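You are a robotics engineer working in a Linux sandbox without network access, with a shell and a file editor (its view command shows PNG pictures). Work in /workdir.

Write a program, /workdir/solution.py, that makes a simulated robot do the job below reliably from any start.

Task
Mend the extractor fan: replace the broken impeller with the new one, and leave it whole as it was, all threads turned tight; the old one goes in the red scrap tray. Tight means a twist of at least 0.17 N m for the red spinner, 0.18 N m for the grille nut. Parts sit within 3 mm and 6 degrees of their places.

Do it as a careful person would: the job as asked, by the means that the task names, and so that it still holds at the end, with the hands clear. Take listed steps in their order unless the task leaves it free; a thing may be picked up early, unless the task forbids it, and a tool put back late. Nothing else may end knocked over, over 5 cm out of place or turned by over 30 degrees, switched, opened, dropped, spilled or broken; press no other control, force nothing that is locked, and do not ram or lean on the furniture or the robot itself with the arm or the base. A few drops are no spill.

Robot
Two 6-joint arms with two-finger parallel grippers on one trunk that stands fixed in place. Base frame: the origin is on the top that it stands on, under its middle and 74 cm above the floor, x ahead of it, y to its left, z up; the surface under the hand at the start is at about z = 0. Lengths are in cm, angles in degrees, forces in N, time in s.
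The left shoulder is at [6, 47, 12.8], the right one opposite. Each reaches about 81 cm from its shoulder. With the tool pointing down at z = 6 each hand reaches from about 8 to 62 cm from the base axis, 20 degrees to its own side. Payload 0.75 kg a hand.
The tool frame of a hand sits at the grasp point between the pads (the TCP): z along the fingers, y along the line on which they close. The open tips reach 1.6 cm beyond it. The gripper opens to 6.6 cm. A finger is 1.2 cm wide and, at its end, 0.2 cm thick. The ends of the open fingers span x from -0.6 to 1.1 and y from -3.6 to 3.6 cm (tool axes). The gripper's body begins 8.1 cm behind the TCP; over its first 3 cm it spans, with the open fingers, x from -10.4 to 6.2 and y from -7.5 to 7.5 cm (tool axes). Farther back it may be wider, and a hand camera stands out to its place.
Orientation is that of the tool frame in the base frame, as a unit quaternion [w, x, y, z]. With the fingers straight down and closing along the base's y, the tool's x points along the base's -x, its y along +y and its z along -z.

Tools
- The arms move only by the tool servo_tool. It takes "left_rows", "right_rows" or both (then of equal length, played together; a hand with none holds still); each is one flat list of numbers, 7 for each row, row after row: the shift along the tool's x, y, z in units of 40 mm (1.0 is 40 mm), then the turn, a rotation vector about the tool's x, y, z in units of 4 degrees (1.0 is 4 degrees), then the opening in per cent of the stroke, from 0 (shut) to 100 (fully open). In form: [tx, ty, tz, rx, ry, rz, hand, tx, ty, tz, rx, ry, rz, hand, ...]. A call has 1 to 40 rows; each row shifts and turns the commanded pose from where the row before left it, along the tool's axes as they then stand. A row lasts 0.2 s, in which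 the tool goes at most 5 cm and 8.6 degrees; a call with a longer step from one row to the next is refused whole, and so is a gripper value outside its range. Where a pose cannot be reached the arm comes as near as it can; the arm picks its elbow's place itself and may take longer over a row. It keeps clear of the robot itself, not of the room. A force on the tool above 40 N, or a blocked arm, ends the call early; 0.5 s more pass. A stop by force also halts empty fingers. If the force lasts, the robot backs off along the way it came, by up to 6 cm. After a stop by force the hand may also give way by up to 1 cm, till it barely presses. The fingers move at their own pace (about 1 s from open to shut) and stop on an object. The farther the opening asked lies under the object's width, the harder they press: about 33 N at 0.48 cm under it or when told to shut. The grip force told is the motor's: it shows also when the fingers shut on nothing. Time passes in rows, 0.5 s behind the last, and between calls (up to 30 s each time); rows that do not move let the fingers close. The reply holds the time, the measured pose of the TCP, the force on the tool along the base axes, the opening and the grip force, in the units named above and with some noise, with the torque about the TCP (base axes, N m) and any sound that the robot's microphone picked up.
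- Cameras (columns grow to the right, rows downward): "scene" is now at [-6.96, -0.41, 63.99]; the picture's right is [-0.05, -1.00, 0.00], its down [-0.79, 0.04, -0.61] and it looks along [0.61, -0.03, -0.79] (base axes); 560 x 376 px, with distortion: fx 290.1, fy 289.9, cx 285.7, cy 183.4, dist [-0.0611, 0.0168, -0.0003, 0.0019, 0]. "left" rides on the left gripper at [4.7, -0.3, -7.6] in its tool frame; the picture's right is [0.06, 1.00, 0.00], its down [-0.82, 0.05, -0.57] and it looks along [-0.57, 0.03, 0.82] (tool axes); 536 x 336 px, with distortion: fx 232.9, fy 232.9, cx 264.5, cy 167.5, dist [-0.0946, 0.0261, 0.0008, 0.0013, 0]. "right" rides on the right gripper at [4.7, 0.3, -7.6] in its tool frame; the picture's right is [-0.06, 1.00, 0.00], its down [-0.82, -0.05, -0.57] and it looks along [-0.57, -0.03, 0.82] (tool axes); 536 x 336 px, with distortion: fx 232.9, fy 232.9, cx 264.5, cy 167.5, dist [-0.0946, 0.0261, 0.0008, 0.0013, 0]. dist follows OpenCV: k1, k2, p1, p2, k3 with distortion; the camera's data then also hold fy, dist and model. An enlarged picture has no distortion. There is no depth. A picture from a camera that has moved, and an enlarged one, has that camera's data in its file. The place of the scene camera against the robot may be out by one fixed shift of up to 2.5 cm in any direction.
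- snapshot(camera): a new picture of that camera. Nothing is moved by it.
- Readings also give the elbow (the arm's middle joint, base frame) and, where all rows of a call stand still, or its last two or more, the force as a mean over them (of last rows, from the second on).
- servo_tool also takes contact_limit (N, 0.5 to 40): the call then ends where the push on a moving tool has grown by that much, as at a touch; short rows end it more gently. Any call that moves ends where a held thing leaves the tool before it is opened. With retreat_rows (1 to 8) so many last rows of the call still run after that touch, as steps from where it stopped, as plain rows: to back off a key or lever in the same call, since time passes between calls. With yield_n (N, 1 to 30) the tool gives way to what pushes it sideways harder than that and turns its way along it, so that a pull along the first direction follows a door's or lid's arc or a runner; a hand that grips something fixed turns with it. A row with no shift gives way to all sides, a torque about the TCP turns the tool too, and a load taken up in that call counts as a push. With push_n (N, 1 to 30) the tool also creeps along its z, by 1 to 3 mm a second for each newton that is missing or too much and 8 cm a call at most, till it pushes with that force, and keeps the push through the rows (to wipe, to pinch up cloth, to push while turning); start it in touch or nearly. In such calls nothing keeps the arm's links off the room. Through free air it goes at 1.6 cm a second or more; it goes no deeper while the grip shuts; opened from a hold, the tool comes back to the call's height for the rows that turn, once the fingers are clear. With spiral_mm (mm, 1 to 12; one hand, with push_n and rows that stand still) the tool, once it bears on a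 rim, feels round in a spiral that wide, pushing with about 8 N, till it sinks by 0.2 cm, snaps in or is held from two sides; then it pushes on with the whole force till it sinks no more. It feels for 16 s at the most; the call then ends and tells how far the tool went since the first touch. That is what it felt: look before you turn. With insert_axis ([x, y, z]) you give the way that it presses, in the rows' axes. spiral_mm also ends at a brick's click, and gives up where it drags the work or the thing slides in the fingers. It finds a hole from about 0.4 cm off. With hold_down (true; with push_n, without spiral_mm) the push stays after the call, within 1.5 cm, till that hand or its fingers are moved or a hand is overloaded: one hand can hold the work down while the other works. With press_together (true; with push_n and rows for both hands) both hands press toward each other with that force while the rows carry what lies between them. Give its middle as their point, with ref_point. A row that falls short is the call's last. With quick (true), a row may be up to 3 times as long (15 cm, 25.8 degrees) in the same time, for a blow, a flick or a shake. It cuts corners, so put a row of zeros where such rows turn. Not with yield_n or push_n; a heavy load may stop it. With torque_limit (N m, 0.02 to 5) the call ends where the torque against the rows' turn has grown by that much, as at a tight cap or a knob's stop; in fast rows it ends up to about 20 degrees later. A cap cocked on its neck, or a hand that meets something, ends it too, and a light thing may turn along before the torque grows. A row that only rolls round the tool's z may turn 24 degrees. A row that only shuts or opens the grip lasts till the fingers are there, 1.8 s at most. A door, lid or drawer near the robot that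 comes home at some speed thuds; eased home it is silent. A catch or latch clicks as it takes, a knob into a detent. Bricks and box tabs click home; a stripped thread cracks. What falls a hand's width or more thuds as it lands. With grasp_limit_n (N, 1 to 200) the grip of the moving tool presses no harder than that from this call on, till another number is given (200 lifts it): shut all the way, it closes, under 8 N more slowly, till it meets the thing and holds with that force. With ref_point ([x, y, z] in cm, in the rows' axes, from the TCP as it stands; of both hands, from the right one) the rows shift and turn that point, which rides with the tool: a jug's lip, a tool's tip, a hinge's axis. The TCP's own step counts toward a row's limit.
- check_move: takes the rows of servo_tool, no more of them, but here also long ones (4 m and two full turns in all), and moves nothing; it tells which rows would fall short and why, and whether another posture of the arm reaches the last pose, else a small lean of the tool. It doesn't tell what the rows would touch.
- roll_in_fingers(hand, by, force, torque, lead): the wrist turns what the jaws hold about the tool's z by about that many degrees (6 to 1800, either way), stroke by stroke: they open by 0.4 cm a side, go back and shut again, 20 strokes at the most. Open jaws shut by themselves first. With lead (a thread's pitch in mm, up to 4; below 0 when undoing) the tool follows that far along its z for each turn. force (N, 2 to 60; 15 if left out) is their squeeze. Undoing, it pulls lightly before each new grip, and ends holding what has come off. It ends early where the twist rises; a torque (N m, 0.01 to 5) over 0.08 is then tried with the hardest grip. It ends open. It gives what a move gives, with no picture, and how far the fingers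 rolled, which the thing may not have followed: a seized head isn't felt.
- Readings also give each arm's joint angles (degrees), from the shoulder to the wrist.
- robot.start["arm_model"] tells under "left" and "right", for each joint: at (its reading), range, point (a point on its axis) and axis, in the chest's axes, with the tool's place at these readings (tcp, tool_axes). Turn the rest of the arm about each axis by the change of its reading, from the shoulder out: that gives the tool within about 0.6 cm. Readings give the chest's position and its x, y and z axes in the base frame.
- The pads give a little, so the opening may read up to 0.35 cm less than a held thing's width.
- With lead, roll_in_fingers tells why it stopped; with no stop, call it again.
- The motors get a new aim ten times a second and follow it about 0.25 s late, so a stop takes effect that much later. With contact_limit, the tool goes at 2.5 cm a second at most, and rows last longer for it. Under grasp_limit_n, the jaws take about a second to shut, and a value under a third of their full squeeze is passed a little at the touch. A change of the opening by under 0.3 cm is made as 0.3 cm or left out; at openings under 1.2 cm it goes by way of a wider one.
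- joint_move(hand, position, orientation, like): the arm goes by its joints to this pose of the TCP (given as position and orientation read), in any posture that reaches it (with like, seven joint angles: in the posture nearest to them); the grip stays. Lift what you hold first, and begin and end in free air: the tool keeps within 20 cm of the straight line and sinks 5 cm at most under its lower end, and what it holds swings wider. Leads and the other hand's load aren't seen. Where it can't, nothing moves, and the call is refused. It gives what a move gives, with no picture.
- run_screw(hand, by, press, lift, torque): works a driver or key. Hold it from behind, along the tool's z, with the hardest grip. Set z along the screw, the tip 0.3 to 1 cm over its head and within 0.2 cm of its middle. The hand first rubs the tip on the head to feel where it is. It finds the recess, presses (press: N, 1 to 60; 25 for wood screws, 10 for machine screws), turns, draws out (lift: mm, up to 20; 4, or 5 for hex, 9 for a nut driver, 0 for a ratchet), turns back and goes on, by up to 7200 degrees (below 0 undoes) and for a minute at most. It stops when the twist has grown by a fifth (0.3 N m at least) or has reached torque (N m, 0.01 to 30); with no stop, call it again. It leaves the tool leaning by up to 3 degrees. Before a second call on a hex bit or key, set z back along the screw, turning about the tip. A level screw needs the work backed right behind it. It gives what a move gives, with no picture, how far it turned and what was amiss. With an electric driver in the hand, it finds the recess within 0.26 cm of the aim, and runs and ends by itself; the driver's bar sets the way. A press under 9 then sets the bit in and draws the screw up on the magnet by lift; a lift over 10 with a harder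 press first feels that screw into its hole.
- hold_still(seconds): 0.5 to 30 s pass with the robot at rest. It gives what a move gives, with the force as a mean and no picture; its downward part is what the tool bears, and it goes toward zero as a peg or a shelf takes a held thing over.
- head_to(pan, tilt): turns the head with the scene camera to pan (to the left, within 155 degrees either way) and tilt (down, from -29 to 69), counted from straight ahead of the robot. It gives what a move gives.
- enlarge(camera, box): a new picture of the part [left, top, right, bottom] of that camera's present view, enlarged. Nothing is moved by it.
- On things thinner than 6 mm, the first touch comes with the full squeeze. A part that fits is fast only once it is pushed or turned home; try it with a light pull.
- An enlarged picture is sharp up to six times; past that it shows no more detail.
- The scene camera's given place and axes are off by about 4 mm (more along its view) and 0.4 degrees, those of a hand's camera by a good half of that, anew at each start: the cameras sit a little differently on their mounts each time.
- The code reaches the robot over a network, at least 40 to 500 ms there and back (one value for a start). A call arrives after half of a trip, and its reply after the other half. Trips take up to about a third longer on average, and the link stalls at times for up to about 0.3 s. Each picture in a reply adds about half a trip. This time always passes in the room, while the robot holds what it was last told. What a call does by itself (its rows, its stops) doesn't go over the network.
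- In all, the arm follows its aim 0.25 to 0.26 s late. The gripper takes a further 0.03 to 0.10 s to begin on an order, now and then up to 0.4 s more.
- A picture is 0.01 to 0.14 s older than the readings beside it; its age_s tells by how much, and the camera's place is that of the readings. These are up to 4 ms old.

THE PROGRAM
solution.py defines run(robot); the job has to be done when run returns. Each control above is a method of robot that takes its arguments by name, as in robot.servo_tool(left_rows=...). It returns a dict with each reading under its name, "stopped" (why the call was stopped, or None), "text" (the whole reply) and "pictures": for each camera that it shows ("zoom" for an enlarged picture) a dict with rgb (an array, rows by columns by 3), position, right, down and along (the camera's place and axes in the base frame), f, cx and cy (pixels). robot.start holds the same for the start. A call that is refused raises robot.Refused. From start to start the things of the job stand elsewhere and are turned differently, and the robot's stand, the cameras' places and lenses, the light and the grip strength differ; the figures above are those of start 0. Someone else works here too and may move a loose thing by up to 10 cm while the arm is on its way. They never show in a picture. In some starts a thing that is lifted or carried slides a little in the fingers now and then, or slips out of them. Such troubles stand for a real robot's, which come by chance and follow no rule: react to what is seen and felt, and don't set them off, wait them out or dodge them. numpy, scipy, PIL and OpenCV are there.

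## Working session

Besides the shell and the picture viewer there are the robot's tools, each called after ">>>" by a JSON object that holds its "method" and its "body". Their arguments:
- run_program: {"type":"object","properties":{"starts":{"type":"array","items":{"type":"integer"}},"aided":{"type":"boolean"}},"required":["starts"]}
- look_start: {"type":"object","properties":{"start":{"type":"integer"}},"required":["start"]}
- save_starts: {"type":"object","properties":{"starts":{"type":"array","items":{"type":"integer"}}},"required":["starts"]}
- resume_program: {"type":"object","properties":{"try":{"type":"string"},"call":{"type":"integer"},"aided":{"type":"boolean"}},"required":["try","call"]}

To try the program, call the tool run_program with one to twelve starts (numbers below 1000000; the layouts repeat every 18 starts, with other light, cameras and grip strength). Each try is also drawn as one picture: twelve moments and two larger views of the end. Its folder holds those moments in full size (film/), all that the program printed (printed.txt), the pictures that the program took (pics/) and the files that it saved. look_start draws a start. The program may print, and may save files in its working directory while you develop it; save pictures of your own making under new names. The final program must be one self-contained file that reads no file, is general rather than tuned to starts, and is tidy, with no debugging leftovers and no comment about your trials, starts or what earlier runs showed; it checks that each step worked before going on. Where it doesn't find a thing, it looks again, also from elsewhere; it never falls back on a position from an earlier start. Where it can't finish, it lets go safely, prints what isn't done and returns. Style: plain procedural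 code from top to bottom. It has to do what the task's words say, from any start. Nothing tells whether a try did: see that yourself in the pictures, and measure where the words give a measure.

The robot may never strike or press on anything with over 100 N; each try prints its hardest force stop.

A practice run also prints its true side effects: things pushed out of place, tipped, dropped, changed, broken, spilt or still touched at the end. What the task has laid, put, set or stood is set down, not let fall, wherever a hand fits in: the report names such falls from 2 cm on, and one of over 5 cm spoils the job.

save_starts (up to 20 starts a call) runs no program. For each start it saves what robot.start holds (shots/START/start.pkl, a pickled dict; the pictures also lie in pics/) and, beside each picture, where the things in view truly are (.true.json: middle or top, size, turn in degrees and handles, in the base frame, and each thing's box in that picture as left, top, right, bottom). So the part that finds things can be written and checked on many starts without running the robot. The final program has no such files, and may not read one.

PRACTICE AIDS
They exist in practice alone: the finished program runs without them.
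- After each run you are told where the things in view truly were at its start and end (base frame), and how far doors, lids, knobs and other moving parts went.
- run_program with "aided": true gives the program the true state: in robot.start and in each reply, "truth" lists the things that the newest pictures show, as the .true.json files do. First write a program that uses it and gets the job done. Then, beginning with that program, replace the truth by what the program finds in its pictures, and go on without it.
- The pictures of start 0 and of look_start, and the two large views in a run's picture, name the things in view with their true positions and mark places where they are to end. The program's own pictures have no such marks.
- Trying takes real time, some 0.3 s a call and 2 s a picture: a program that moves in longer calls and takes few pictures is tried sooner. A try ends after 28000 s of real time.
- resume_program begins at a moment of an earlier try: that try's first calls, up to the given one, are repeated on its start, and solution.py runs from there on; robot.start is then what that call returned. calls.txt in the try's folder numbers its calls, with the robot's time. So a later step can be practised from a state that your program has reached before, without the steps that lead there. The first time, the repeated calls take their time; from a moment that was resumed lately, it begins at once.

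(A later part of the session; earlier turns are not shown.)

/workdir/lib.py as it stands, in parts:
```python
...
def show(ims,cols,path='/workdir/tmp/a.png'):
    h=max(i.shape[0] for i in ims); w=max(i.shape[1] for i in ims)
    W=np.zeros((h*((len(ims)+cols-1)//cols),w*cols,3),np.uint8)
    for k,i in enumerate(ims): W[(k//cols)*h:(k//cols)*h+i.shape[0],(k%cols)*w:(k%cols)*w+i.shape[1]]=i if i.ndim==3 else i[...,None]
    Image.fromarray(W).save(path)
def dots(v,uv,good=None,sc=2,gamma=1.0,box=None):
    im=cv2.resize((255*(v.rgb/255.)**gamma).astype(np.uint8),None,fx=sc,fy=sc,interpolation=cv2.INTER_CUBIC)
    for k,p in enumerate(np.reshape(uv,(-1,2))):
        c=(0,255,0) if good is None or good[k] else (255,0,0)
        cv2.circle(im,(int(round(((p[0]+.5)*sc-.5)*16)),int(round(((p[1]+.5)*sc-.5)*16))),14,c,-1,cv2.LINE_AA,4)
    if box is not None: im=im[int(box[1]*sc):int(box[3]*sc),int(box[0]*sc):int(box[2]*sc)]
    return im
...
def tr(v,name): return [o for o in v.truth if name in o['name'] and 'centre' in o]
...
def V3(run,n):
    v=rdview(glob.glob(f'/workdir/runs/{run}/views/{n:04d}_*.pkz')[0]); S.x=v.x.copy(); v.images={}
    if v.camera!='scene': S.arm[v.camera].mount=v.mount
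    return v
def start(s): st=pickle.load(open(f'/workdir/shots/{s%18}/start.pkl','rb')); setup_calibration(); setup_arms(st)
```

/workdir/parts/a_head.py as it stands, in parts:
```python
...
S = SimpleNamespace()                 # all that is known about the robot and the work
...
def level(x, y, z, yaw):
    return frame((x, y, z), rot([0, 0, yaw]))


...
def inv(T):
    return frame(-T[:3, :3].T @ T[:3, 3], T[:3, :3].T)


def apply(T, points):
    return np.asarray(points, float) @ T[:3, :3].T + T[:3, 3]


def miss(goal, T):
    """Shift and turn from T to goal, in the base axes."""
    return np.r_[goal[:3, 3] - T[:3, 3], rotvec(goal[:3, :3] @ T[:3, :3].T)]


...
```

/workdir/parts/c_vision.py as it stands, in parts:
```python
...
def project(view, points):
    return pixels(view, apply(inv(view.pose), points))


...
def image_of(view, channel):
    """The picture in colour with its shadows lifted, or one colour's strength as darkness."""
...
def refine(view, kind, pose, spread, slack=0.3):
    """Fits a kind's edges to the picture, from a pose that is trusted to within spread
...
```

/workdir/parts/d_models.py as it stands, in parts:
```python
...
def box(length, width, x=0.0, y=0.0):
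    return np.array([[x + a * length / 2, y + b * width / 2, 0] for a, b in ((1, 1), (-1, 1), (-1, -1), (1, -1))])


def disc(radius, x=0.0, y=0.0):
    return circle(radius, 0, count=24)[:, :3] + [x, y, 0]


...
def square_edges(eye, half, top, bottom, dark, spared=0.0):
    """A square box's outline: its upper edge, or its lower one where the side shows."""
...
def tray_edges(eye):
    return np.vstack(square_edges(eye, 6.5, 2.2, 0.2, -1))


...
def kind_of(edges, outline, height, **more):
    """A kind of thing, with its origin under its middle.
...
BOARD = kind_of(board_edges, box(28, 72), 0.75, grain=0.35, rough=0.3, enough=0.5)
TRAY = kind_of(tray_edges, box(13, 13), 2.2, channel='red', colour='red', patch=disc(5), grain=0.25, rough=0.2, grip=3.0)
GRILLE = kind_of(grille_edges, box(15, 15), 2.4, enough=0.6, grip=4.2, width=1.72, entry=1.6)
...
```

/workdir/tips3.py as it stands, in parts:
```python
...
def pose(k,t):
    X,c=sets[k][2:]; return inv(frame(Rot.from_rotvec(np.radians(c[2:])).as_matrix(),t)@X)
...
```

```bash
cd /workdir && cat parts/h_threads.py parts/i_run.py parts/z_main.py dev/harness.py dev/go.py mk.py lib.py vm.py
```

```text
# ---------------------------------------------------------------- the threads

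PITCH = 0.1
TIGHT = 0.3                 # N m, the twist that is aimed at
HOLD_DOWN = 12.0            # N, enough to keep the loose fan from turning


def turn_fan(goal):
    """Turns the closed fan by its handle, as it stands."""
    hand = S.main
    rest(S.helper)
    find_fan(hand)
    for _ in range(4):
        if np.abs(miss(goal, fan()) / [1.5, 1.5, 1, 1, 1, 4]).max() < 1:
            return
        if reach_round(hand, S.grille) and shut(hand, S.grille):
            grasp = inv(fan()) @ tool(hand)
            move(hand, goal @ grasp)
            turned = tool(hand) @ inv(grasp)
            S.x[SLOT['fan']] = *turned[:2, 3], yaw_of(turned)
        release(hand, S.grille)
        if not see_fan(hand):
            find_fan(hand)
    raise Trouble('the fan cannot be turned')


def steadying_pose():
    """The helper's shut fingers on the grille, beside the handle, leaning back out of the main hand's way."""
    hand = S.helper
    away = outward(hand, fan()[:3, 3])
    spot = apply(fan(), [0, 0, 9.75]) - 3.0 * away - 1.6 * SIDE[hand] * np.cross(UP, away)
    R = rot(50 * np.cross(away, UP)) @ down(spot, heading(away) + 90 * SIDE[hand])[:3, :3]
    return within_reach(hand, frame(spot - TIP * R[:, 2], R))


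def steady():
    hand = S.helper
    travel(hand, raised(steadying_pose(), 3.5), 0)
    view = view_past(hand)
    fit = fit_fan(view, 1.5, 3, (1, 1, 1, 2, 2, 2))
    if fit:
        absorb_fan(view, fit, moved=False)
    settle(hand, raised(steadying_pose(), 0.8), 0.2, 0.2, 3)
    sink(hand, 1.6)
    press(hand, HOLD_DOWN)


def unsteady():
    stay(S.helper)
    move(S.helper, within_reach(S.helper, raised(tool(S.helper), 3.5)), step=0.7)
    rest(S.helper)


def wrist(hand):
    """The wrist's roll, clockwise."""
    return -SIDE[hand] * S.arm[hand].command[5]


def roll_to_yaw(hand, yaw, **options):
    roll(hand, wrap(wrist(hand) + yaw_of(tool(hand)) - yaw) - wrist(hand), **options)


def measure_rise(view, thing):
    """Notes how far a nut or the spinner stands above its seat."""
    fits = [refine(view, thing.kind, raised(fan() @ thing.seat, rise), (0.04, 0.04, 0.4, 0.1, 0.1, 0.1), 0.25)
            for rise in (0, thing.kind.travel)]
    fit = max(fits, key=lambda fit: fit.share)
    return fit.pose[2, 3] - thing.seat[2, 3] if fit.share > thing.kind.enough else None


def grip_knob(hand, thing):
    """Grips a nut or the spinner on its thread, with the wrist's axis on the thread's."""
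    view = see_fan(hand)
    if view is None:
        return False
    thing.seen_rise = measure_rise(view, thing)
    settle(hand, down(apply(place(thing), thing.kind.grip * UP), yaw_of(tool(hand))), 0.07, 0.15, 4)
    return shut(hand, thing)


def loosen(hand, thing):
    """The first quarter turn, with the fan held down: by the helper for a nut, by the hand itself for the spinner."""
    roll_to_yaw(hand, 60 * SIDE[hand] - 45)
    if thing.kind is NUT:
        steady()
    if grip_knob(hand, thing):
        if thing.kind is SPINNER:
            press(hand, HOLD_DOWN)
        thing.tight = not roll(hand, -90, rate=6)
    stay(hand, opening_for(thing), 3)
    if thing.kind is NUT:
        unsteady()


def comes_off(hand, thing):
    """Tries whether the gripped knob can be lifted without the fan."""
    T = tool(hand)
    move(hand, raised(T, 1.0), step=0.25)
    fit = fit_fan(view_past(hand), spread=(1, 1, 1, 3, 3, 6))
    if fit and apply(fit.pose, thing.seat[:3, 3])[2] - thing.seat[2, 3] < 0.35:
        thing.rise += tool(hand)[2, 3] - T[2, 3]
        return True
    sink(hand, 1.0)
    return False


def unscrew(hand, thing):
    """Begins with the open fingers round the knob, and ends holding it, clear of its thread."""
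    if thing.tight:
        loosen(hand, thing)
    for _ in range(0 if thing.tight else 14):
        roll(hand, 155 - wrist(hand))
        if not grip_knob(hand, thing):
            return False
        roll(hand, -310)
        thing.rise = min(thing.kind.travel, thing.rise + PITCH * 310 / 360)
        if thing.rise == thing.kind.travel and comes_off(hand, thing):
            return True
        stay(hand, opening_for(thing), 3)
    return False


def run_down(hand, thing):
    """Turns a knob down its thread till it meets its seat.  False if the thread doesn't take."""
    for stroke in range(14):
        roll(hand, -155 - wrist(hand))
        if not grip_knob(hand, thing):
            return False
        press(hand, HOLD_DOWN if thing.kind is SPINNER else 3.0)
        free = roll(hand, 310, rate=22 if thing.rise > 0.2 else 12, torque_limit=0.1)
        stay(hand, opening_for(thing), 3)
        thing.rise = max(0.0, thing.rise - PITCH * 310 / 360)
        if not free:
            thing.rise = 0.0
            return True
    return False


def tighten(hand, thing):
    """Turns a seated knob on in small steps, till the twist has grown enough beyond the wrist's own friction."""
    for attempt in range(4):
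        roll_to_yaw(hand, 60 * SIDE[hand] + 65)
        if thing.kind is NUT and attempt == 0:
            steady()
        idle = np.mean([felt_twist(hand, 4) for _ in range(4)][1:])
        if grip_knob(hand, thing):
            if thing.kind is SPINNER:
                press(hand, HOLD_DOWN)
            thing.tight = any(felt_twist(hand, 4) > idle + TIGHT and felt_twist(hand, 1) > idle + TIGHT for _ in range(22))
        stay(hand, opening_for(thing), 3)
        if thing.tight:
            break
    if thing.kind is NUT:
        unsteady()
    return thing.tight


def felt_twist(hand, by):
    roll(hand, by, rate=2.1, pause=2)
    return S.now[hand + '_moment'][2]


# ---------------------------------------------------------------- the job

def part(name, kind, seat, pose=None):
    """A thing of the job.  Its seat is its pose in the fan's frame; pose counts while it lies elsewhere."""
    return SimpleNamespace(name=name, kind=kind, seat=seat, pose=pose, seated=pose is None, held=False, tight=True,
                           rise=0.0, spot=None, put_by=None)


def get_ready(robot):
    """Calibrates arms and cameras on the fan, finds the other things, and plans where the parts will lie."""
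    S.robot = robot
    setup_calibration()
    setup_arms(robot.start)
    S.nuts = [part('grille nut', NUT, level(0, y, 9.6, 0)) for y in (6.4, -6.4)]
    S.grille = part('grille', GRILLE, level(0, 0, 7.2, 0))
    S.filter = part('filter', FILTER, level(0, 0, 7.2, 90))
    S.spinner = part('spinner', SPINNER, level(0, 0, 5.5, 0))
    S.old = part('broken impeller', OLD_IMPELLER, level(0, 0, 2.9, 0))
    for hand in HANDS:
        rest(hand)
    absorb_fan(*survey(CLOSED_FAN, 0, range(-90, 90, 4), (1, 1, 1.5, 0.5, 0.5, 6)))
    for hand in HANDS:
        calibrate(hand)
        rest(hand)
    view = closer(look('scene'), apply(fan(), [0, 0, 8]), 13)
    fit = fit_fan(view, 3, 3, (1, 1, 1, 0.5, 0.5, 3))
    if fit:
        absorb_fan(view, fit, moved=False)
    S.home = fan()
    S.board = surveyed(BOARD, 0, np.arange(-30, 30.1, 1.5))
    S.tray = part('scrap tray', TRAY, None, surveyed(TRAY, BOARD_TOP, range(-45, 45, 5)))
    S.new = part('new impeller', NEW_IMPELLER, S.old.seat, surveyed(NEW_IMPELLER, BOARD_TOP, [0]))
    S.parts = [S.old, S.new, S.grille, S.filter, *S.nuts, S.spinner]
    S.main = 'left' if S.tray.pose[1, 3] < S.home[1, 3] else 'right'
    S.helper = OTHER[S.main]
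    plan_spots()


def plan_spots():
    if tool_for(S.helper, S.old, place(S.old)) is None:
        S.old.spot = free_spot(S.old, HANDS)
    for thing in S.parts[2:]:
        thing.spot = free_spot(thing, [S.main])


def face(nut):
    """Turns the fan so that this nut is on the main hand's side."""
    turn_fan(level(*S.home[:2, 3], 0, 0 if nut.seat[1, 3] * SIDE[S.main] > 0 else 180))


def remove(thing):
    if thing.kind is NUT:
        face(thing)
    carry(thing, lambda: free_spot(thing, [S.main]))


def scrap(thing):
    for _ in range(3):
        hand = carry(thing, lambda: raised(S.tray.pose, TRAY_FLOOR - BOARD_TOP))
        find(hand, S.tray)
        find(hand, thing)
        if np.abs((inv(S.tray.pose) @ thing.pose)[:2, 3]).max() < 2:
            return
    raise Trouble('the %s is not in the tray' % thing.name)


def install(thing):
    if thing.kind is NUT:
        face(thing)
    for _ in range(3):
        hand = carry(thing)
        thing.tight = False
        if not thing.kind.travel:
            return
        if reach_round(hand, thing) and run_down(hand, thing) and tighten(hand, thing):
            release(hand, thing)
            return
    raise Trouble('the %s is not in its place' % thing.name)


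def steps():
    order = sorted(S.nuts, key=lambda nut: -SIDE[S.main] * place(nut)[1, 3]) + [S.grille, S.filter, S.spinner]
    return [(remove, thing) for thing in order] + [(scrap, S.old), (install, S.new)] + [(install, thing) for thing in order[::-1]]


def let_go():
    """Puts down what a hand still holds, and takes both hands away."""
    for hand in HANDS:
        try:
            thing = S.arm[hand].held
            if thing is None:
                stay(hand, gap(hand) + 1.4, 4)
            else:
                set_down(hand, thing, free_spot(thing, [hand]))
            rest(hand)
        except (Trouble, S.robot.Refused) as trouble:
            print('The %s hand could not get clear: %s' % (hand, trouble))


def run(robot):
    left = None
    try:
        get_ready(robot)
        left = steps()
        while left:
            step, thing = left[0]
            step(thing)
            del left[0]
        turn_fan(S.home)
        for hand in HANDS:
            rest(hand)
    except (Trouble, robot.Refused) as trouble:
        let_go()
        undone = ['%s the %s' % (step.__name__, thing.name) for step, thing in left or []]
        print('Stopped: %s.  Not done: %s.' % (trouble, ', '.join(undone + ['turn the fan back']) if left is not None else 'the whole job'))


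# ================= dev harness
import pickle, os, zlib, time as _time, traceback, sys as _sys
np.set_printoptions(suppress=True, linewidth=250, precision=2)
LOG = open('log.txt', 'w')
def log(*a): print(getattr(S.robot, 'n', 0), *a, file=LOG, flush=True)
class Rec:
    def __init__(s, robot): s.r = robot; s.start = robot.start; s.Refused = robot.Refused; s.n = 0; s.log = open('calls.pkl', 'wb'); s.txt = open('mycalls.txt', 'w'); s.truth = robot.start.get('truth')
    def __getattr__(s, name):
        def f(**k):
            r = getattr(s.r, name)(**k); s.n += 1
            if r.get('truth'): s.truth = r['truth']
            pickle.dump((s.n, name, k, {a: b for a, b in r.items() if a != 'pictures'}), s.log); s.log.flush()
            extra = [l for l in r['text'].split('\n') if l and not l.startswith(('left_', 'right_', 'chest', 'head', 'clock', 'left joints', 'right joints', 'taken'))]
            h = 'left' if 'left_rows' in k else 'right'
            print(s.n, name, r.get('clock'), {a: (len(b) // 7 if 'rows' in a else b) for a, b in k.items()}, r.get(h + '_position', ''), r.get(h + '_wrist_force', ''), r.get(h + '_moment', ''), r.get(h + '_finger_gap', ''), r['stopped'] or '', extra or '', _sys._getframe(2).f_code.co_name, file=s.txt, flush=True)
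            if name == 'servo_tool' and (r['stopped'] or extra): log('  !!', r['stopped'], extra)
            return r
        return f
def checkpoint(name):
    d = {k: v for k, v in vars(S).items() if k != 'robot'}
    pickle.dump(d, open('ck_%s.pkl' % name, 'wb')); print('CK', name, S.robot.n, 't', S.now['clock'], 'real', round(_time.time() - T0)); log('CK', name, S.now['clock'])
def restore(path):
    d = pickle.load(open(path, 'rb')); vars(S).update(d)
    for t in S.parts + [S.tray]:
        t.kind = {'grille nut': NUT, 'grille': GRILLE, 'filter': FILTER, 'spinner': SPINNER, 'broken impeller': OLD_IMPELLER, 'new impeller': NEW_IMPELLER, 'scrap tray': TRAY}[t.name]
T0 = _time.time()
_mv = make_view
def make_view(camera, picture):
    v = _mv(camera, picture)
    v.n = S.robot.n
    os.makedirs('views', exist_ok=True)
    d = {k: a for k, a in vars(v).items() if k not in ('images',)}
    d['x'] = S.x.copy(); d['truth'] = S.robot.truth
    if camera != 'scene':
        d['mount'] = S.arm[camera].mount; d['grasp'] = S.arm[camera].held and S.arm[camera].held.grasp
    open('views/%04d_%s.pkz' % (v.n, camera), 'wb').write(zlib.compress(pickle.dumps(d), 1))
    return v
TN = {'grille nut': 'grille nut', 'grille': 'fan grille', 'filter': 'dust filter', 'spinner': 'spinner', 'broken impeller': 'broken imp', 'new impeller': 'new imp', 'scrap tray': 'scrap'}
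def truth(name, near=None):
    c = [o for o in S.robot.truth or [] if TN.get(name, name) in o['name'] and 'centre' in o]
    if near is not None: c.sort(key=lambda o: np.linalg.norm(np.array(o['centre'][:2]) - near[:2]))
    return c[0] if c else None
def tt(name, near=None):
    o = truth(name, near)
    return 'T[%s %s z%s y%s t%s]' % (name[:4], o['centre'][:2], o['foot_top_z'][0], o['yaw'], o['tilt']) if o else ''
def r2(a): return np.round(a, 2).tolist()
def P6(T): return r2(np.r_[T[:3, 3], yaw_of(T), tilt_of(T)])
def watch(name, after):
    f = globals()[name]
    def g(*a, **k):
        r = f(*a, **k)
        try: log(name, after(r, *a, **k))
        except Exception as e: log(name, 'LOGFAIL', repr(e))
        return r
    g.__name__ = name; globals()[name] = g
watch('fit_fan', lambda r, v, *a, **k: (v.camera, v.n, r and (r2([r.share, r.seen]), r2(miss(r.pose, fan())), r2(P6(r.pose)[:2] + P6(r.pose)[3:4])), tt('housing')))
watch('absorb_fingers', lambda r, h, v: r2(S.x[SLOT[h]]))
watch('surveyed', lambda r, *a: P6(r))
watch('spy', lambda r, v, t, reach, *a: (v.n, t.name, reach, r, P6(t.pose), tt(t.name, t.pose[:3, 3])))
watch('check_hold', lambda r, h: (r, r2(untwist(down((0, 0, 0), 0) @ S.arm[h].held.grasp)), gap(h), tt(S.arm[h].held.name, tool(h)[:3, 3]), P6(tool(h) @ S.arm[h].held.grasp)))
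watch('settle', lambda r, h, g, *a: (r, r2(miss(g, tool(h)))))
watch('sink', lambda r, h, d: (r2([d, r]), P6(tool(h)), S.now[h + '_wrist_force']))
watch('shut', lambda r, h, t: (r, gap(h)))
watch('press', lambda r, h, f: (r, P6(tool(h)), S.now[h + '_wrist_force']))
watch('measure_rise', lambda r, v, t: (r and r2(r), r2(t.rise), tt(t.name, place(t)[:3, 3])))
watch('felt_twist', lambda r, h, by: (r, r2(wrist(h)), r2(S.arm[h].command[5] - S.arm[h].q[5])))
watch('free_spot', lambda r, t, h: (t.name, P6(r)))
for _n in ('comes_off', 'reach_round', 'take', 'mount', 'set_down', 'run_down', 'tighten', 'unscrew'):
    watch(_n, lambda r, h, t, *a: (h, t.name, r, tt(t.name, tool(h)[:3, 3])))
def dev_run(robot, ck=None, n=0, stop=99):
    robot = Rec(robot)
    try:
        if ck:
            S.robot = robot; robot.n = n; restore(ck); note(robot.start)
        else:
            get_ready(robot); S.todo = [(s.__name__, t) for s, t in steps()]; S.k = 0; checkpoint('00')
        while S.k < min(stop, len(S.todo)):
            name, thing = S.todo[S.k]; log('=====', S.k, name, thing.name)
            globals()[name](thing); S.k += 1; checkpoint('%02d' % S.k)
        if S.k == len(S.todo):
            turn_fan(S.home)
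            for hand in HANDS: rest(hand)
            look('scene'); print('FINISHED', S.now['clock'], 'real', round(_time.time() - T0))
    except Exception:
        log(traceback.format_exc()); print(traceback.format_exc()[-700:]); look('scene'); look('left'); look('right')
def run(robot): dev_run(robot, stop=1)
import sys,glob
src=''.join(open(f).read() for f in sorted(glob.glob('parts/*.py')))
if len(sys.argv)>1:
    src+=open('dev/harness.py').read()+''.join('\n'+open(f).read() for f in sys.argv[1:])
open('solution.py','w').write(src)
compile(src,'solution.py','exec')
import glob, pickle
exec(''.join(open(f).read() for f in sorted(glob.glob('/workdir/parts/*.py'))))
from rd import calls, view as rdview
from PIL import Image, ImageDraw
np.set_printoptions(suppress=True, linewidth=200, precision=2)
def ck(path): vars(S).update(pickle.load(open(path,'rb')))
def V(run,n):
    v=rdview(glob.glob(f'/workdir/runs/{run}/views/{n:04d}_*.pkz')[0]); v.pose=camera_pose(v,S.x); return v
def topview(v,T,z,half,res=0.02,gamma=1.0):
    u=np.arange(-half,half,res)+res/2
    X,Y=np.meshgrid(-u,-u,indexing='ij')
    uv=project(v,apply(T,np.stack([X,Y,np.full_like(X,z)],-1)))
    im=sample(v.rgb,uv,cv2.INTER_CUBIC)
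    return (255*(im/255.)**gamma).astype(np.uint8)
def grid(im,half,res=0.02,step=1):
    im=im.copy(); n=im.shape[0]
    for k in np.arange(-int(half),int(half)+1,step):
        p=int(round((half-k)/res))
        if 0<=p<n:
            for q in np.arange(-int(half),int(half)+1,step):
                r=int(round((half-q)/res)); cv2.drawMarker(im,(p,r),(255,0,0) if (k or q) else (0,255,0),cv2.MARKER_CROSS,7,1)
    return im
def show(ims,cols,path='/workdir/tmp/a.png'):
    h=max(i.shape[0] for i in ims); w=max(i.shape[1] for i in ims)
    W=np.zeros((h*((len(ims)+cols-1)//cols),w*cols,3),np.uint8)
    for k,i in enumerate(ims): W[(k//cols)*h:(k//cols)*h+i.shape[0],(k%cols)*w:(k%cols)*w+i.shape[1]]=i if i.ndim==3 else i[...,None]
    Image.fromarray(W).save(path)
def dots(v,uv,good=None,sc=2,gamma=1.0,box=None):
    im=cv2.resize((255*(v.rgb/255.)**gamma).astype(np.uint8),None,fx=sc,fy=sc,interpolation=cv2.INTER_CUBIC)
    for k,p in enumerate(np.reshape(uv,(-1,2))):
        c=(0,255,0) if good is None or good[k] else (255,0,0)
        cv2.circle(im,(int(round(((p[0]+.5)*sc-.5)*16)),int(round(((p[1]+.5)*sc-.5)*16))),14,c,-1,cv2.LINE_AA,4)
    if box is not None: im=im[int(box[1]*sc):int(box[3]*sc),int(box[0]*sc):int(box[2]*sc)]
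    return im
def V2(run,n):
    """an old-format view with its own calibration"""
    v=rdview(glob.glob(f'/workdir/runs/{run}/views/{n:04d}_*.pkz')[0]); S.x=v.x.copy(); v.images={}
    if v.camera!='scene' and hasattr(v,'mount'): S.arm[v.camera].mount=v.mount
    v.pose=camera_pose(v,S.x); return v
def tr(v,name): return [o for o in v.truth if name in o['name'] and 'centre' in o]
def FAN(): return level(S.x[30],S.x[31],0,S.x[32])
def TOOL(v): return forward(v.camera,v.q+offsets(v.camera))[0]
def V3(run,n):
    v=rdview(glob.glob(f'/workdir/runs/{run}/views/{n:04d}_*.pkz')[0]); S.x=v.x.copy(); v.images={}
    if v.camera!='scene': S.arm[v.camera].mount=v.mount
    return v
def start(s): st=pickle.load(open(f'/workdir/shots/{s%18}/start.pkl','rb')); setup_calibration(); setup_arms(st)
# vm.py run cols scale n1 n2 ... | a-b : montage of saved views
import sys,glob
from rd import *
from PIL import Image, ImageDraw
run=sys.argv[1]; cols=int(sys.argv[2]); sc=float(sys.argv[3])
fs=sorted(glob.glob(f'runs/{run}/views/*.pkz')); sel=[]
for a in sys.argv[4:]:
    lo,hi=(a.split('-')*2)[:2]
    sel+=[f for f in fs if int(lo)<=int(f.split('/')[-1][:4])<=int(hi)]
w,h=int(560*sc),int(376*sc)
if all('scene' not in f for f in sel): w,h=int(536*sc),int(336*sc)
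W=Image.new('RGB',(w*cols,h*((len(sel)+cols-1)//cols)))
for k,f in enumerate(sel):
    im=Image.fromarray(view(f).rgb); im=im.resize((int(im.width*sc),int(im.height*sc)),Image.LANCZOS)
    d=ImageDraw.Draw(im); d.rectangle([0,0,70,11],fill='black'); d.text((2,0),f.split('/')[-1][:-4],fill='yellow')
    W.paste(im,((k%cols)*w,(k//cols)*h))
W.save('tmp/a.png')
```

```bash
cd /workdir && ls runs/018_start0/views runs/018_start5/views; cat rd.py; cat runs/018_start0/log.txt | tail -20; cat tmp/sv.py; python3 vm.py 018_start0 2 1.5 32-35
```

```text
runs/018_start0/views:
0003_scene.pkz
0005_left.pkz
0007_left.pkz
0009_left.pkz
0011_left.pkz
0013_left.pkz
0015_left.pkz
0018_right.pkz
0020_right.pkz
0022_right.pkz
0024_right.pkz
0026_right.pkz
0028_right.pkz
0030_scene.pkz
0031_scene.pkz
0032_scene.pkz
0033_scene.pkz
0035_scene.pkz
0037_scene.pkz
0039_scene.pkz
0041_scene.pkz
0043_scene.pkz
0044_scene.pkz
0045_left.pkz
0046_right.pkz

runs/018_start5/views:
0003_scene.pkz
0005_left.pkz
0007_left.pkz
0009_left.pkz
0011_left.pkz
0013_left.pkz
0015_left.pkz
0018_right.pkz
0020_right.pkz
0022_right.pkz
0024_right.pkz
0026_right.pkz
0028_right.pkz
0030_scene.pkz
0031_scene.pkz
0032_scene.pkz
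0033_scene.pkz
0035_scene.pkz
0036_scene.pkz
0037_scene.pkz
0038_left.pkz
0039_right.pkz
import pickle,zlib,glob,numpy as np,cv2
from types import SimpleNamespace
def calls(run):
    f=open(f'runs/{run}/calls.pkl','rb'); out=[]
    while True:
        try: out.append(pickle.load(f))
        except EOFError: return out
def view(path):
    v=SimpleNamespace(**pickle.loads(zlib.decompress(open(path,'rb').read())))
    v.grey=cv2.GaussianBlur(v.rgb.astype(np.float32).mean(2),(0,0),0.6); return v
28 fit_fan ('right', 28, ([0.99, 0.81], [0.14, 0.02, 0.01, 0.07, -0.86, -0.24], [35.97, 2.83, -9.8]), 'T[hous [35.6, 2.5] z0.7 y-100.0 t0]')
28 absorb_fingers [-1.07, -0.18, -0.05, 3.59, -0.07, -2.45, -0.08, -0.24, -0.12, 0.04, -0.17, -0.01]
31 fit_fan ('scene', 31, ([0.95, 1.0], [0.07, -0.1, -0.15, 0.03, 0.36, 0.02], [35.83, 2.67, -9.54]), 'T[hous [35.6, 2.5] z0.7 y-100.0 t0]')
32 surveyed [32.64, -0.89, 0.0, 0.24, 0.0]
43 Traceback (most recent call last):
  File "solution.py", line 1538, in dev_run
    get_ready(robot); S.todo = [(s.__name__, t) for s, t in steps()]; S.k = 0; checkpoint('00')
    ~~~~~~~~~^^^^^^^
  File "solution.py", line 1376, in get_ready
    S.tray = part('scrap tray', TRAY, None, surveyed(TRAY, BOARD_TOP, range(-45, 45, 5)))
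                                            ~~~~~~~~^^^^^^^^^^^^^^^^^^^^^^^^^^^^^^^^^^^^
  File "solution.py", line 1513, in g
    r = f(*a, **k)
  File "solution.py", line 793, in surveyed
    pose = survey(kind, z, yaws, (1, 1, 0.1, 0.3, 0.3, 6))[1].pose
           ~~~~~~^^^^^^^^^^^^^^^^^^^^^^^^^^^^^^^^^^^^^^^^^
  File "solution.py", line 789, in survey
    raise Trouble('the head camera does not find one of the things')
<run_path>.Trouble: the head camera does not find one of the things

import sys,json,time; sys.path.insert(0,'/workdir')
from lib import *
ims=[]
for s in range(18):
    st=pickle.load(open(f'shots/{s}/start.pkl','rb')); S.x=np.zeros(33); setup_arms(st)
    T=json.load(open(glob.glob(f'/workdir/shots/{s}/pics/*scene.true.json')[0])); T=T if isinstance(T,list) else T.get('things',T.get('truth'))
    g=lambda n:[o for o in T if n in o['name'] and 'centre' in o][0]
    v=make_view('scene',st['pictures']['scene']); t=time.time(); out=[]; uv=[];gd=[]
    for name,kind,mid,reach,yaws,hs in (('board',BOARD,[28,0,0],14,range(-8,9,1),(0,)),('housing',CLOSED_FAN,[28,5,0],25,range(-90,90,4),(0,)),('scrap',TRAY,[30,-20,.7],25,range(-45,45,6),(0,)),('new imp',NEW_IMPELLER,[28,-10,.7],25,(0,),(0,))):
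        f=search(v,kind,np.array(mid,float),reach,yaws,(1,1,1.5,.5,.5,6),hs,keep=8)
        if f is None: out.append(name+' NONE'); continue
        o=g(name); out.append('%s %.2f %s %.0f'%(name,f.share,np.round(f.pose[:3,3]-np.r_[o['centre'][:2],mid[2]],1),wrap(yaw_of(f.pose)-o['yaw']-90,90 if name=='scrap' else 180))); uv.append(f.uv); gd.append(f.good)
    print(s,' | '.join(out),round(time.time()-t,1))
    ims.append(dots(v,np.vstack(uv),np.concatenate(gd),1,box=(0,60,560,300)))
show(ims,3)
```

View /workdir/tmp/a.png

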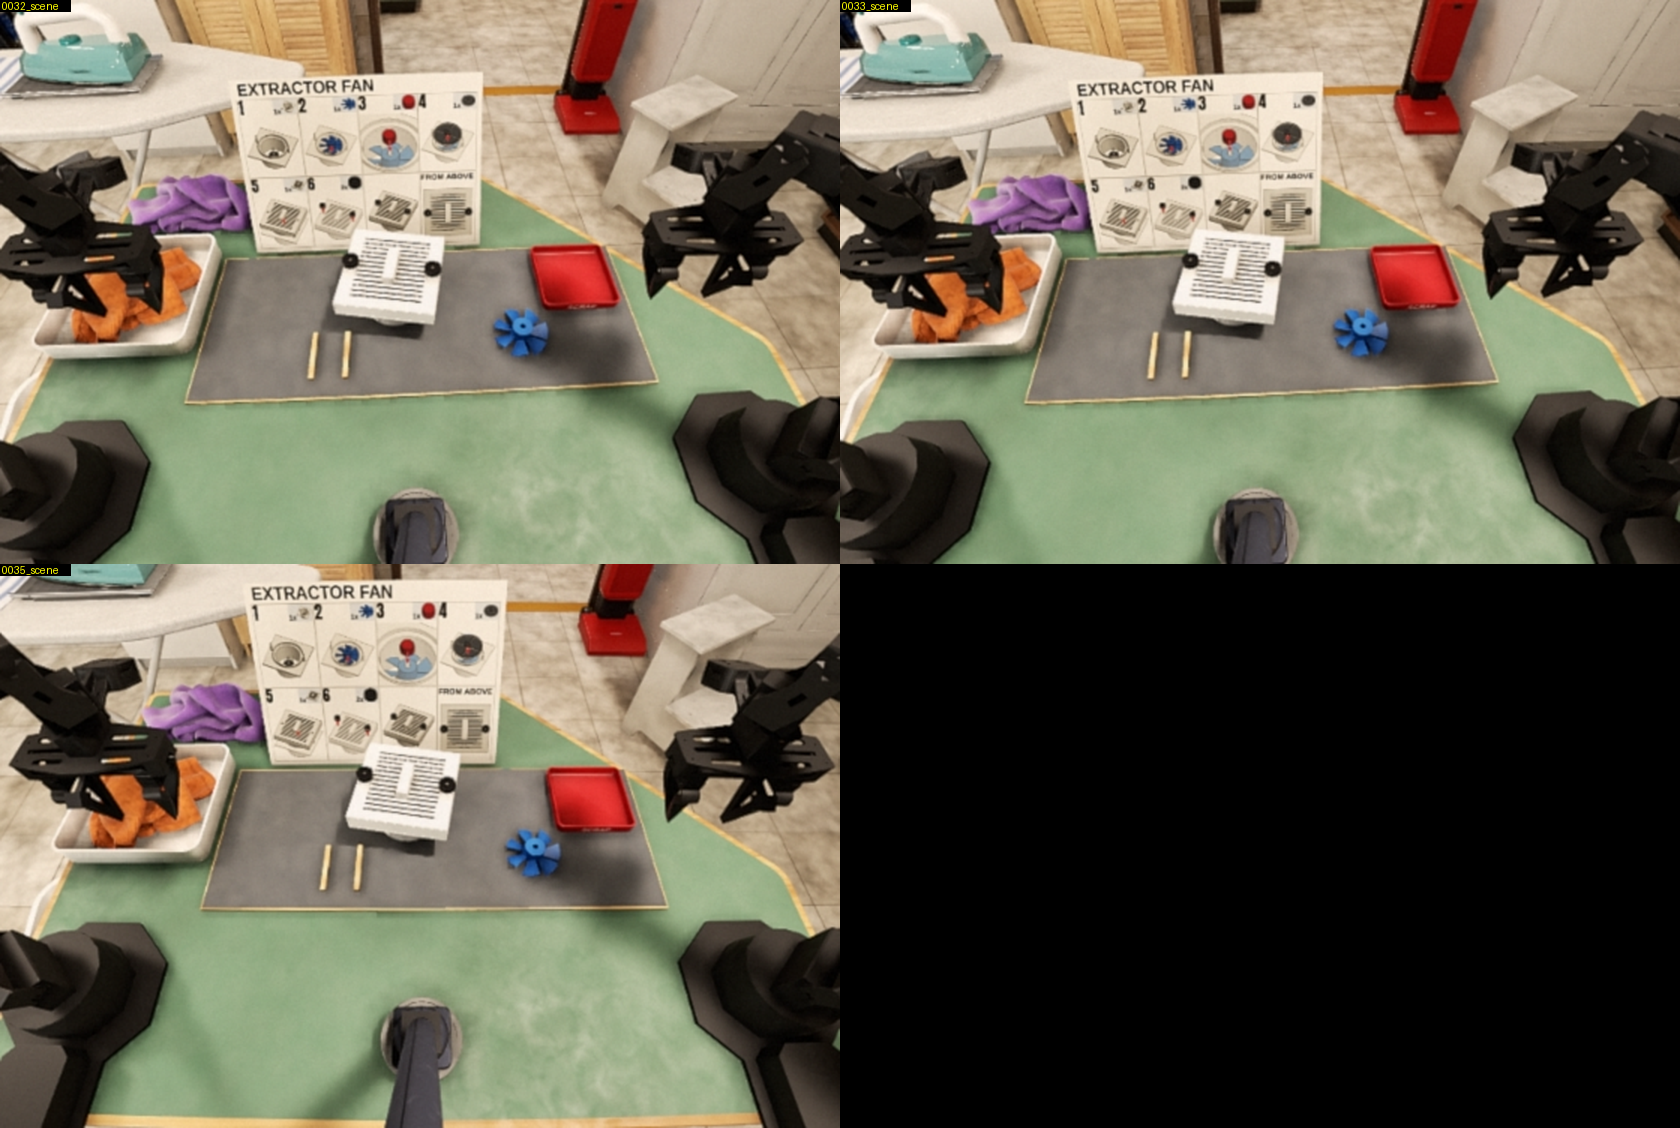

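```bash
cd /workdir && cat > tmp/tray.py <<'E'
import sys; sys.path.insert(0,'/workdir')
from lib import *
ims=[]
for s,n in ((0,33),(14,33),(5,33)):
    start(s); v=V3(f'018_start{s}',n); o=tr(v,'scrap')[0]; print(o)
    T=level(*o['centre'][:2],0.7,o['yaw']+90)
    e=TRAY.edges(apply(inv(T),v.pose[:3,3])); uv=project(v,apply(T,e[:,:3]))
    c=uv.mean(0); b=(c[0]-45,c[1]-35,c[0]+45,c[1]+35)
    ims.append(dots(v,uv[::3],None,6,box=b))
    red=np.clip(-image_of(v,'red'),0,255).astype(np.uint8)
    v2=SimpleNamespace(**{**vars(v),'rgb':red}); ims.append(dots(v2,uv[::3],None,6,box=b))
    f=refine(v,TRAY,T,(1,1,.1,.3,.3,6),.75); print(f.share,f.seen,miss(f.pose,T))
show(ims,2)
E
python3 tmp/tray.py
```

```text
{'name': 'red scrap tray', 'centre': [38.5, -28.8, 1.8], 'size': [13.0, 13.0, 2.2], 'yaw': -90.0, 'tilt': 0, 'foot_top_z': [0.7, 2.9]}
0.42783505154639173 1.0 [ 0.31  0.4  -0.13  0.18  0.34  3.79]
{'name': 'red scrap tray', 'centre': [31.9, -26.0, 1.8], 'size': [13.0, 13.0, 2.2], 'yaw': -90.0, 'tilt': 0, 'foot_top_z': [0.7, 2.9]}
0.6237113402061856 1.0 [-0.37  0.38 -0.19  0.21  0.44 -0.52]
{'name': 'red scrap tray', 'centre': [33.5, -23.8, 1.8], 'size': [13.0, 13.0, 2.2], 'yaw': -90.0, 'tilt': 0, 'foot_top_z': [0.7, 2.9]}
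0.6391752577319587 1.0 [-0.59  0.29 -0.15  0.19  0.34  0.49]
```

View /workdir/tmp/a.png

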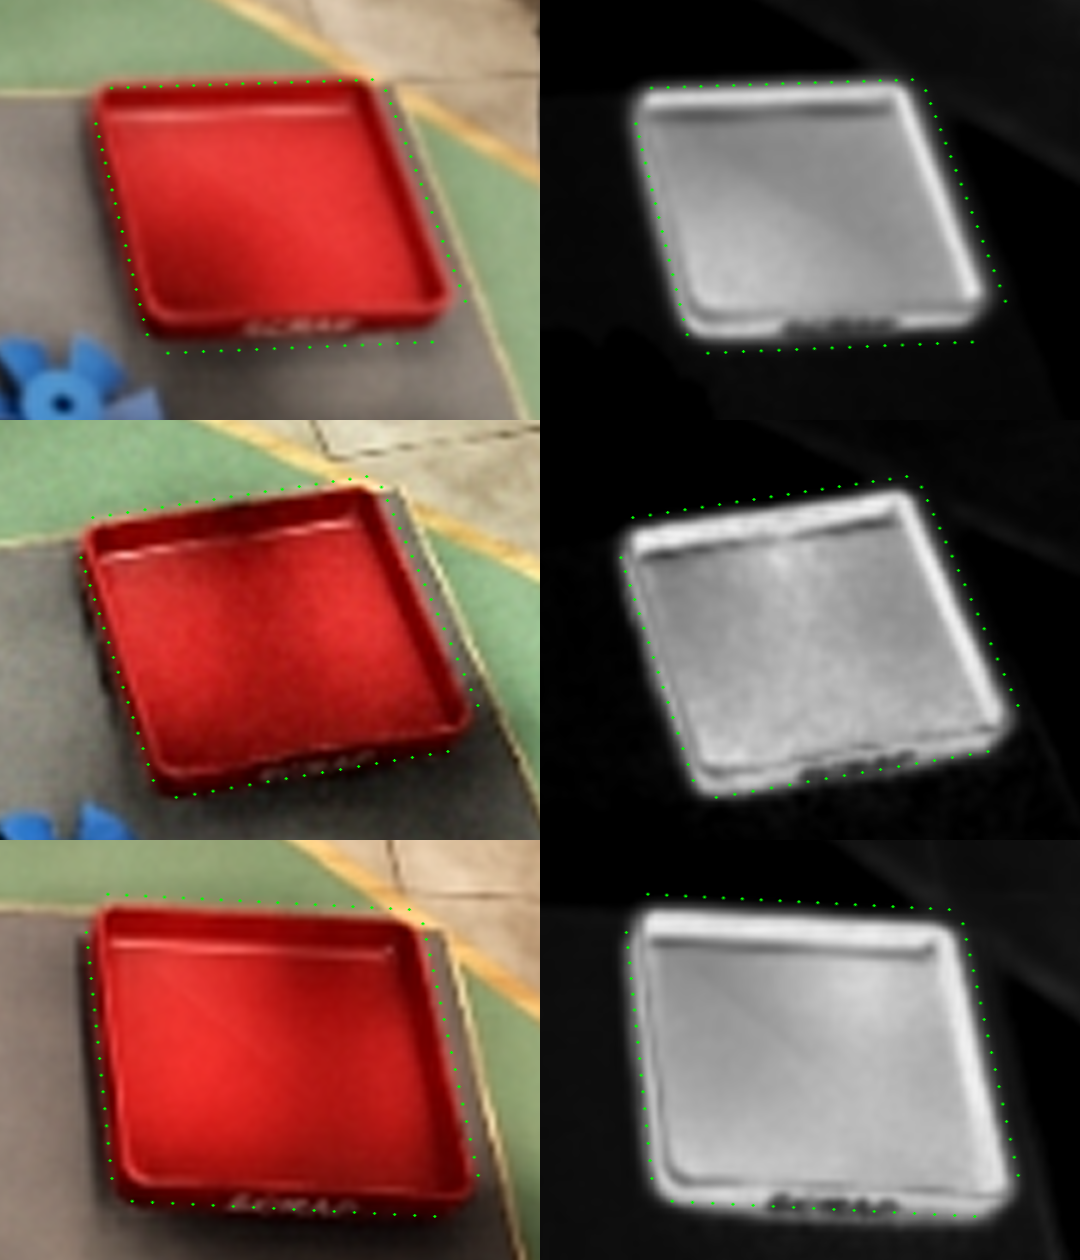

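```bash
cd /workdir && cat > tmp/tray2.py <<'E'
import sys; sys.path.insert(0,'/workdir')
from lib import *
vs=[]
for s in (0,14,5):
  for n in (33,35,37):
    try:
        start(s); v=V3(f'018_start{s}',n); o=tr(v,'scrap')[0]; vs.append((v,level(*o['centre'][:2],0.7,o['yaw']+90)))
    except Exception as e: pass
for half in (6.1,6.2,6.3,6.4):
  for bottom in (0.2,0.6,1.0):
    TRAY.edges=lambda eye: np.vstack(square_edges(eye,half,2.2,bottom,-1))
    fs=[refine(v,TRAY,T,(1,1,.1,.3,.3,6),.75) for v,T in vs]
    print(half,bottom,np.round([f.share for f in fs],2),np.mean([miss(f.pose,T)[2] for f,(v,T) in zip(fs,vs)]).round(2))
E
python3 tmp/tray2.py
```

```text
6.1 0.2 [0.89 0.88 0.9  0.86 0.85 0.84 0.81 0.81 0.82] 0.1
6.1 0.6 [0.89 0.77 0.86 0.72 0.79 0.72 0.7  0.62 0.59] 0.11
6.1 1.0 [0.71 0.54 0.6  0.58 0.6  0.71 0.49 0.49 0.48] 0.08
6.2 0.2 [0.89 0.82 0.92 0.88 0.85 0.85 0.87 0.82 0.84] 0.01
6.2 0.6 [0.89 0.88 0.89 0.86 0.88 0.44 0.84 0.84 0.87] 0.07
6.2 1.0 [0.89 0.84 0.84 0.82 0.85 0.8  0.84 0.78 0.76] 0.11
6.3 0.2 [0.83 0.83 0.69 0.93 0.85 0.93 0.85 0.92 0.9 ] -0.11
6.3 0.6 [0.92 0.91 0.93 0.9  0.85 0.85 0.86 0.84 0.85] -0.03
6.3 1.0 [0.9  0.89 0.89 0.85 0.88 0.44 0.83 0.83 0.87] 0.06
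6.4 0.2 [0.69 0.7  0.72 0.74 0.7  0.64 0.86 0.78 0.83] -0.15
6.4 0.6 [0.82 0.82 0.69 0.9  0.83 0.86 0.87 0.92 0.89] -0.12
6.4 1.0 [0.89 0.89 0.89 0.89 0.86 0.55 0.86 0.85 0.87] -0.06
```

```bash
cd /workdir && python3 - <<'E'
import re
p='parts/d_models.py'; s=open(p).read()
s=s.replace("square_edges(eye, 6.5, 2.2, 0.2, -1)","square_edges(eye, 6.3, 2.2, 0.6, -1)")
s=s.replace("TRAY = kind_of(tray_edges, box(13, 13), 2.2, channel='red', colour='red', patch=disc(5), grain=0.25, rough=0.2, grip=3.0)",
"TRAY = kind_of(tray_edges, box(13, 13), 2.2, channel='red', colour='red', patch=disc(5), grain=0.25, rough=0.25,\n               enough=0.6, grip=3.0)")
open(p,'w').write(s)
p='dev/harness.py'; s=open(p).read()
s=s.replace('''    d = {k: v for k, v in vars(S).items() if k != 'robot'}
    pickle.dump(d, open('ck_%s.pkl' % name, 'wb')); print(''','''    d = {k: v for k, v in vars(S).items() if k != 'robot'}
    kinds = [(t, t.kind) for t in S.parts + [S.tray]]
    for t, _ in kinds: t.kind = None
    pickle.dump(d, open('ck_%s.pkl' % name, 'wb'))
    for t, k in kinds: t.kind = k
    print(''')
open(p,'w').write(s)
E
echo "def run(robot): dev_run(robot, stop=2)" > dev/go.py; python3 mk.py dev/go.py
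```

```text
(no output)
```

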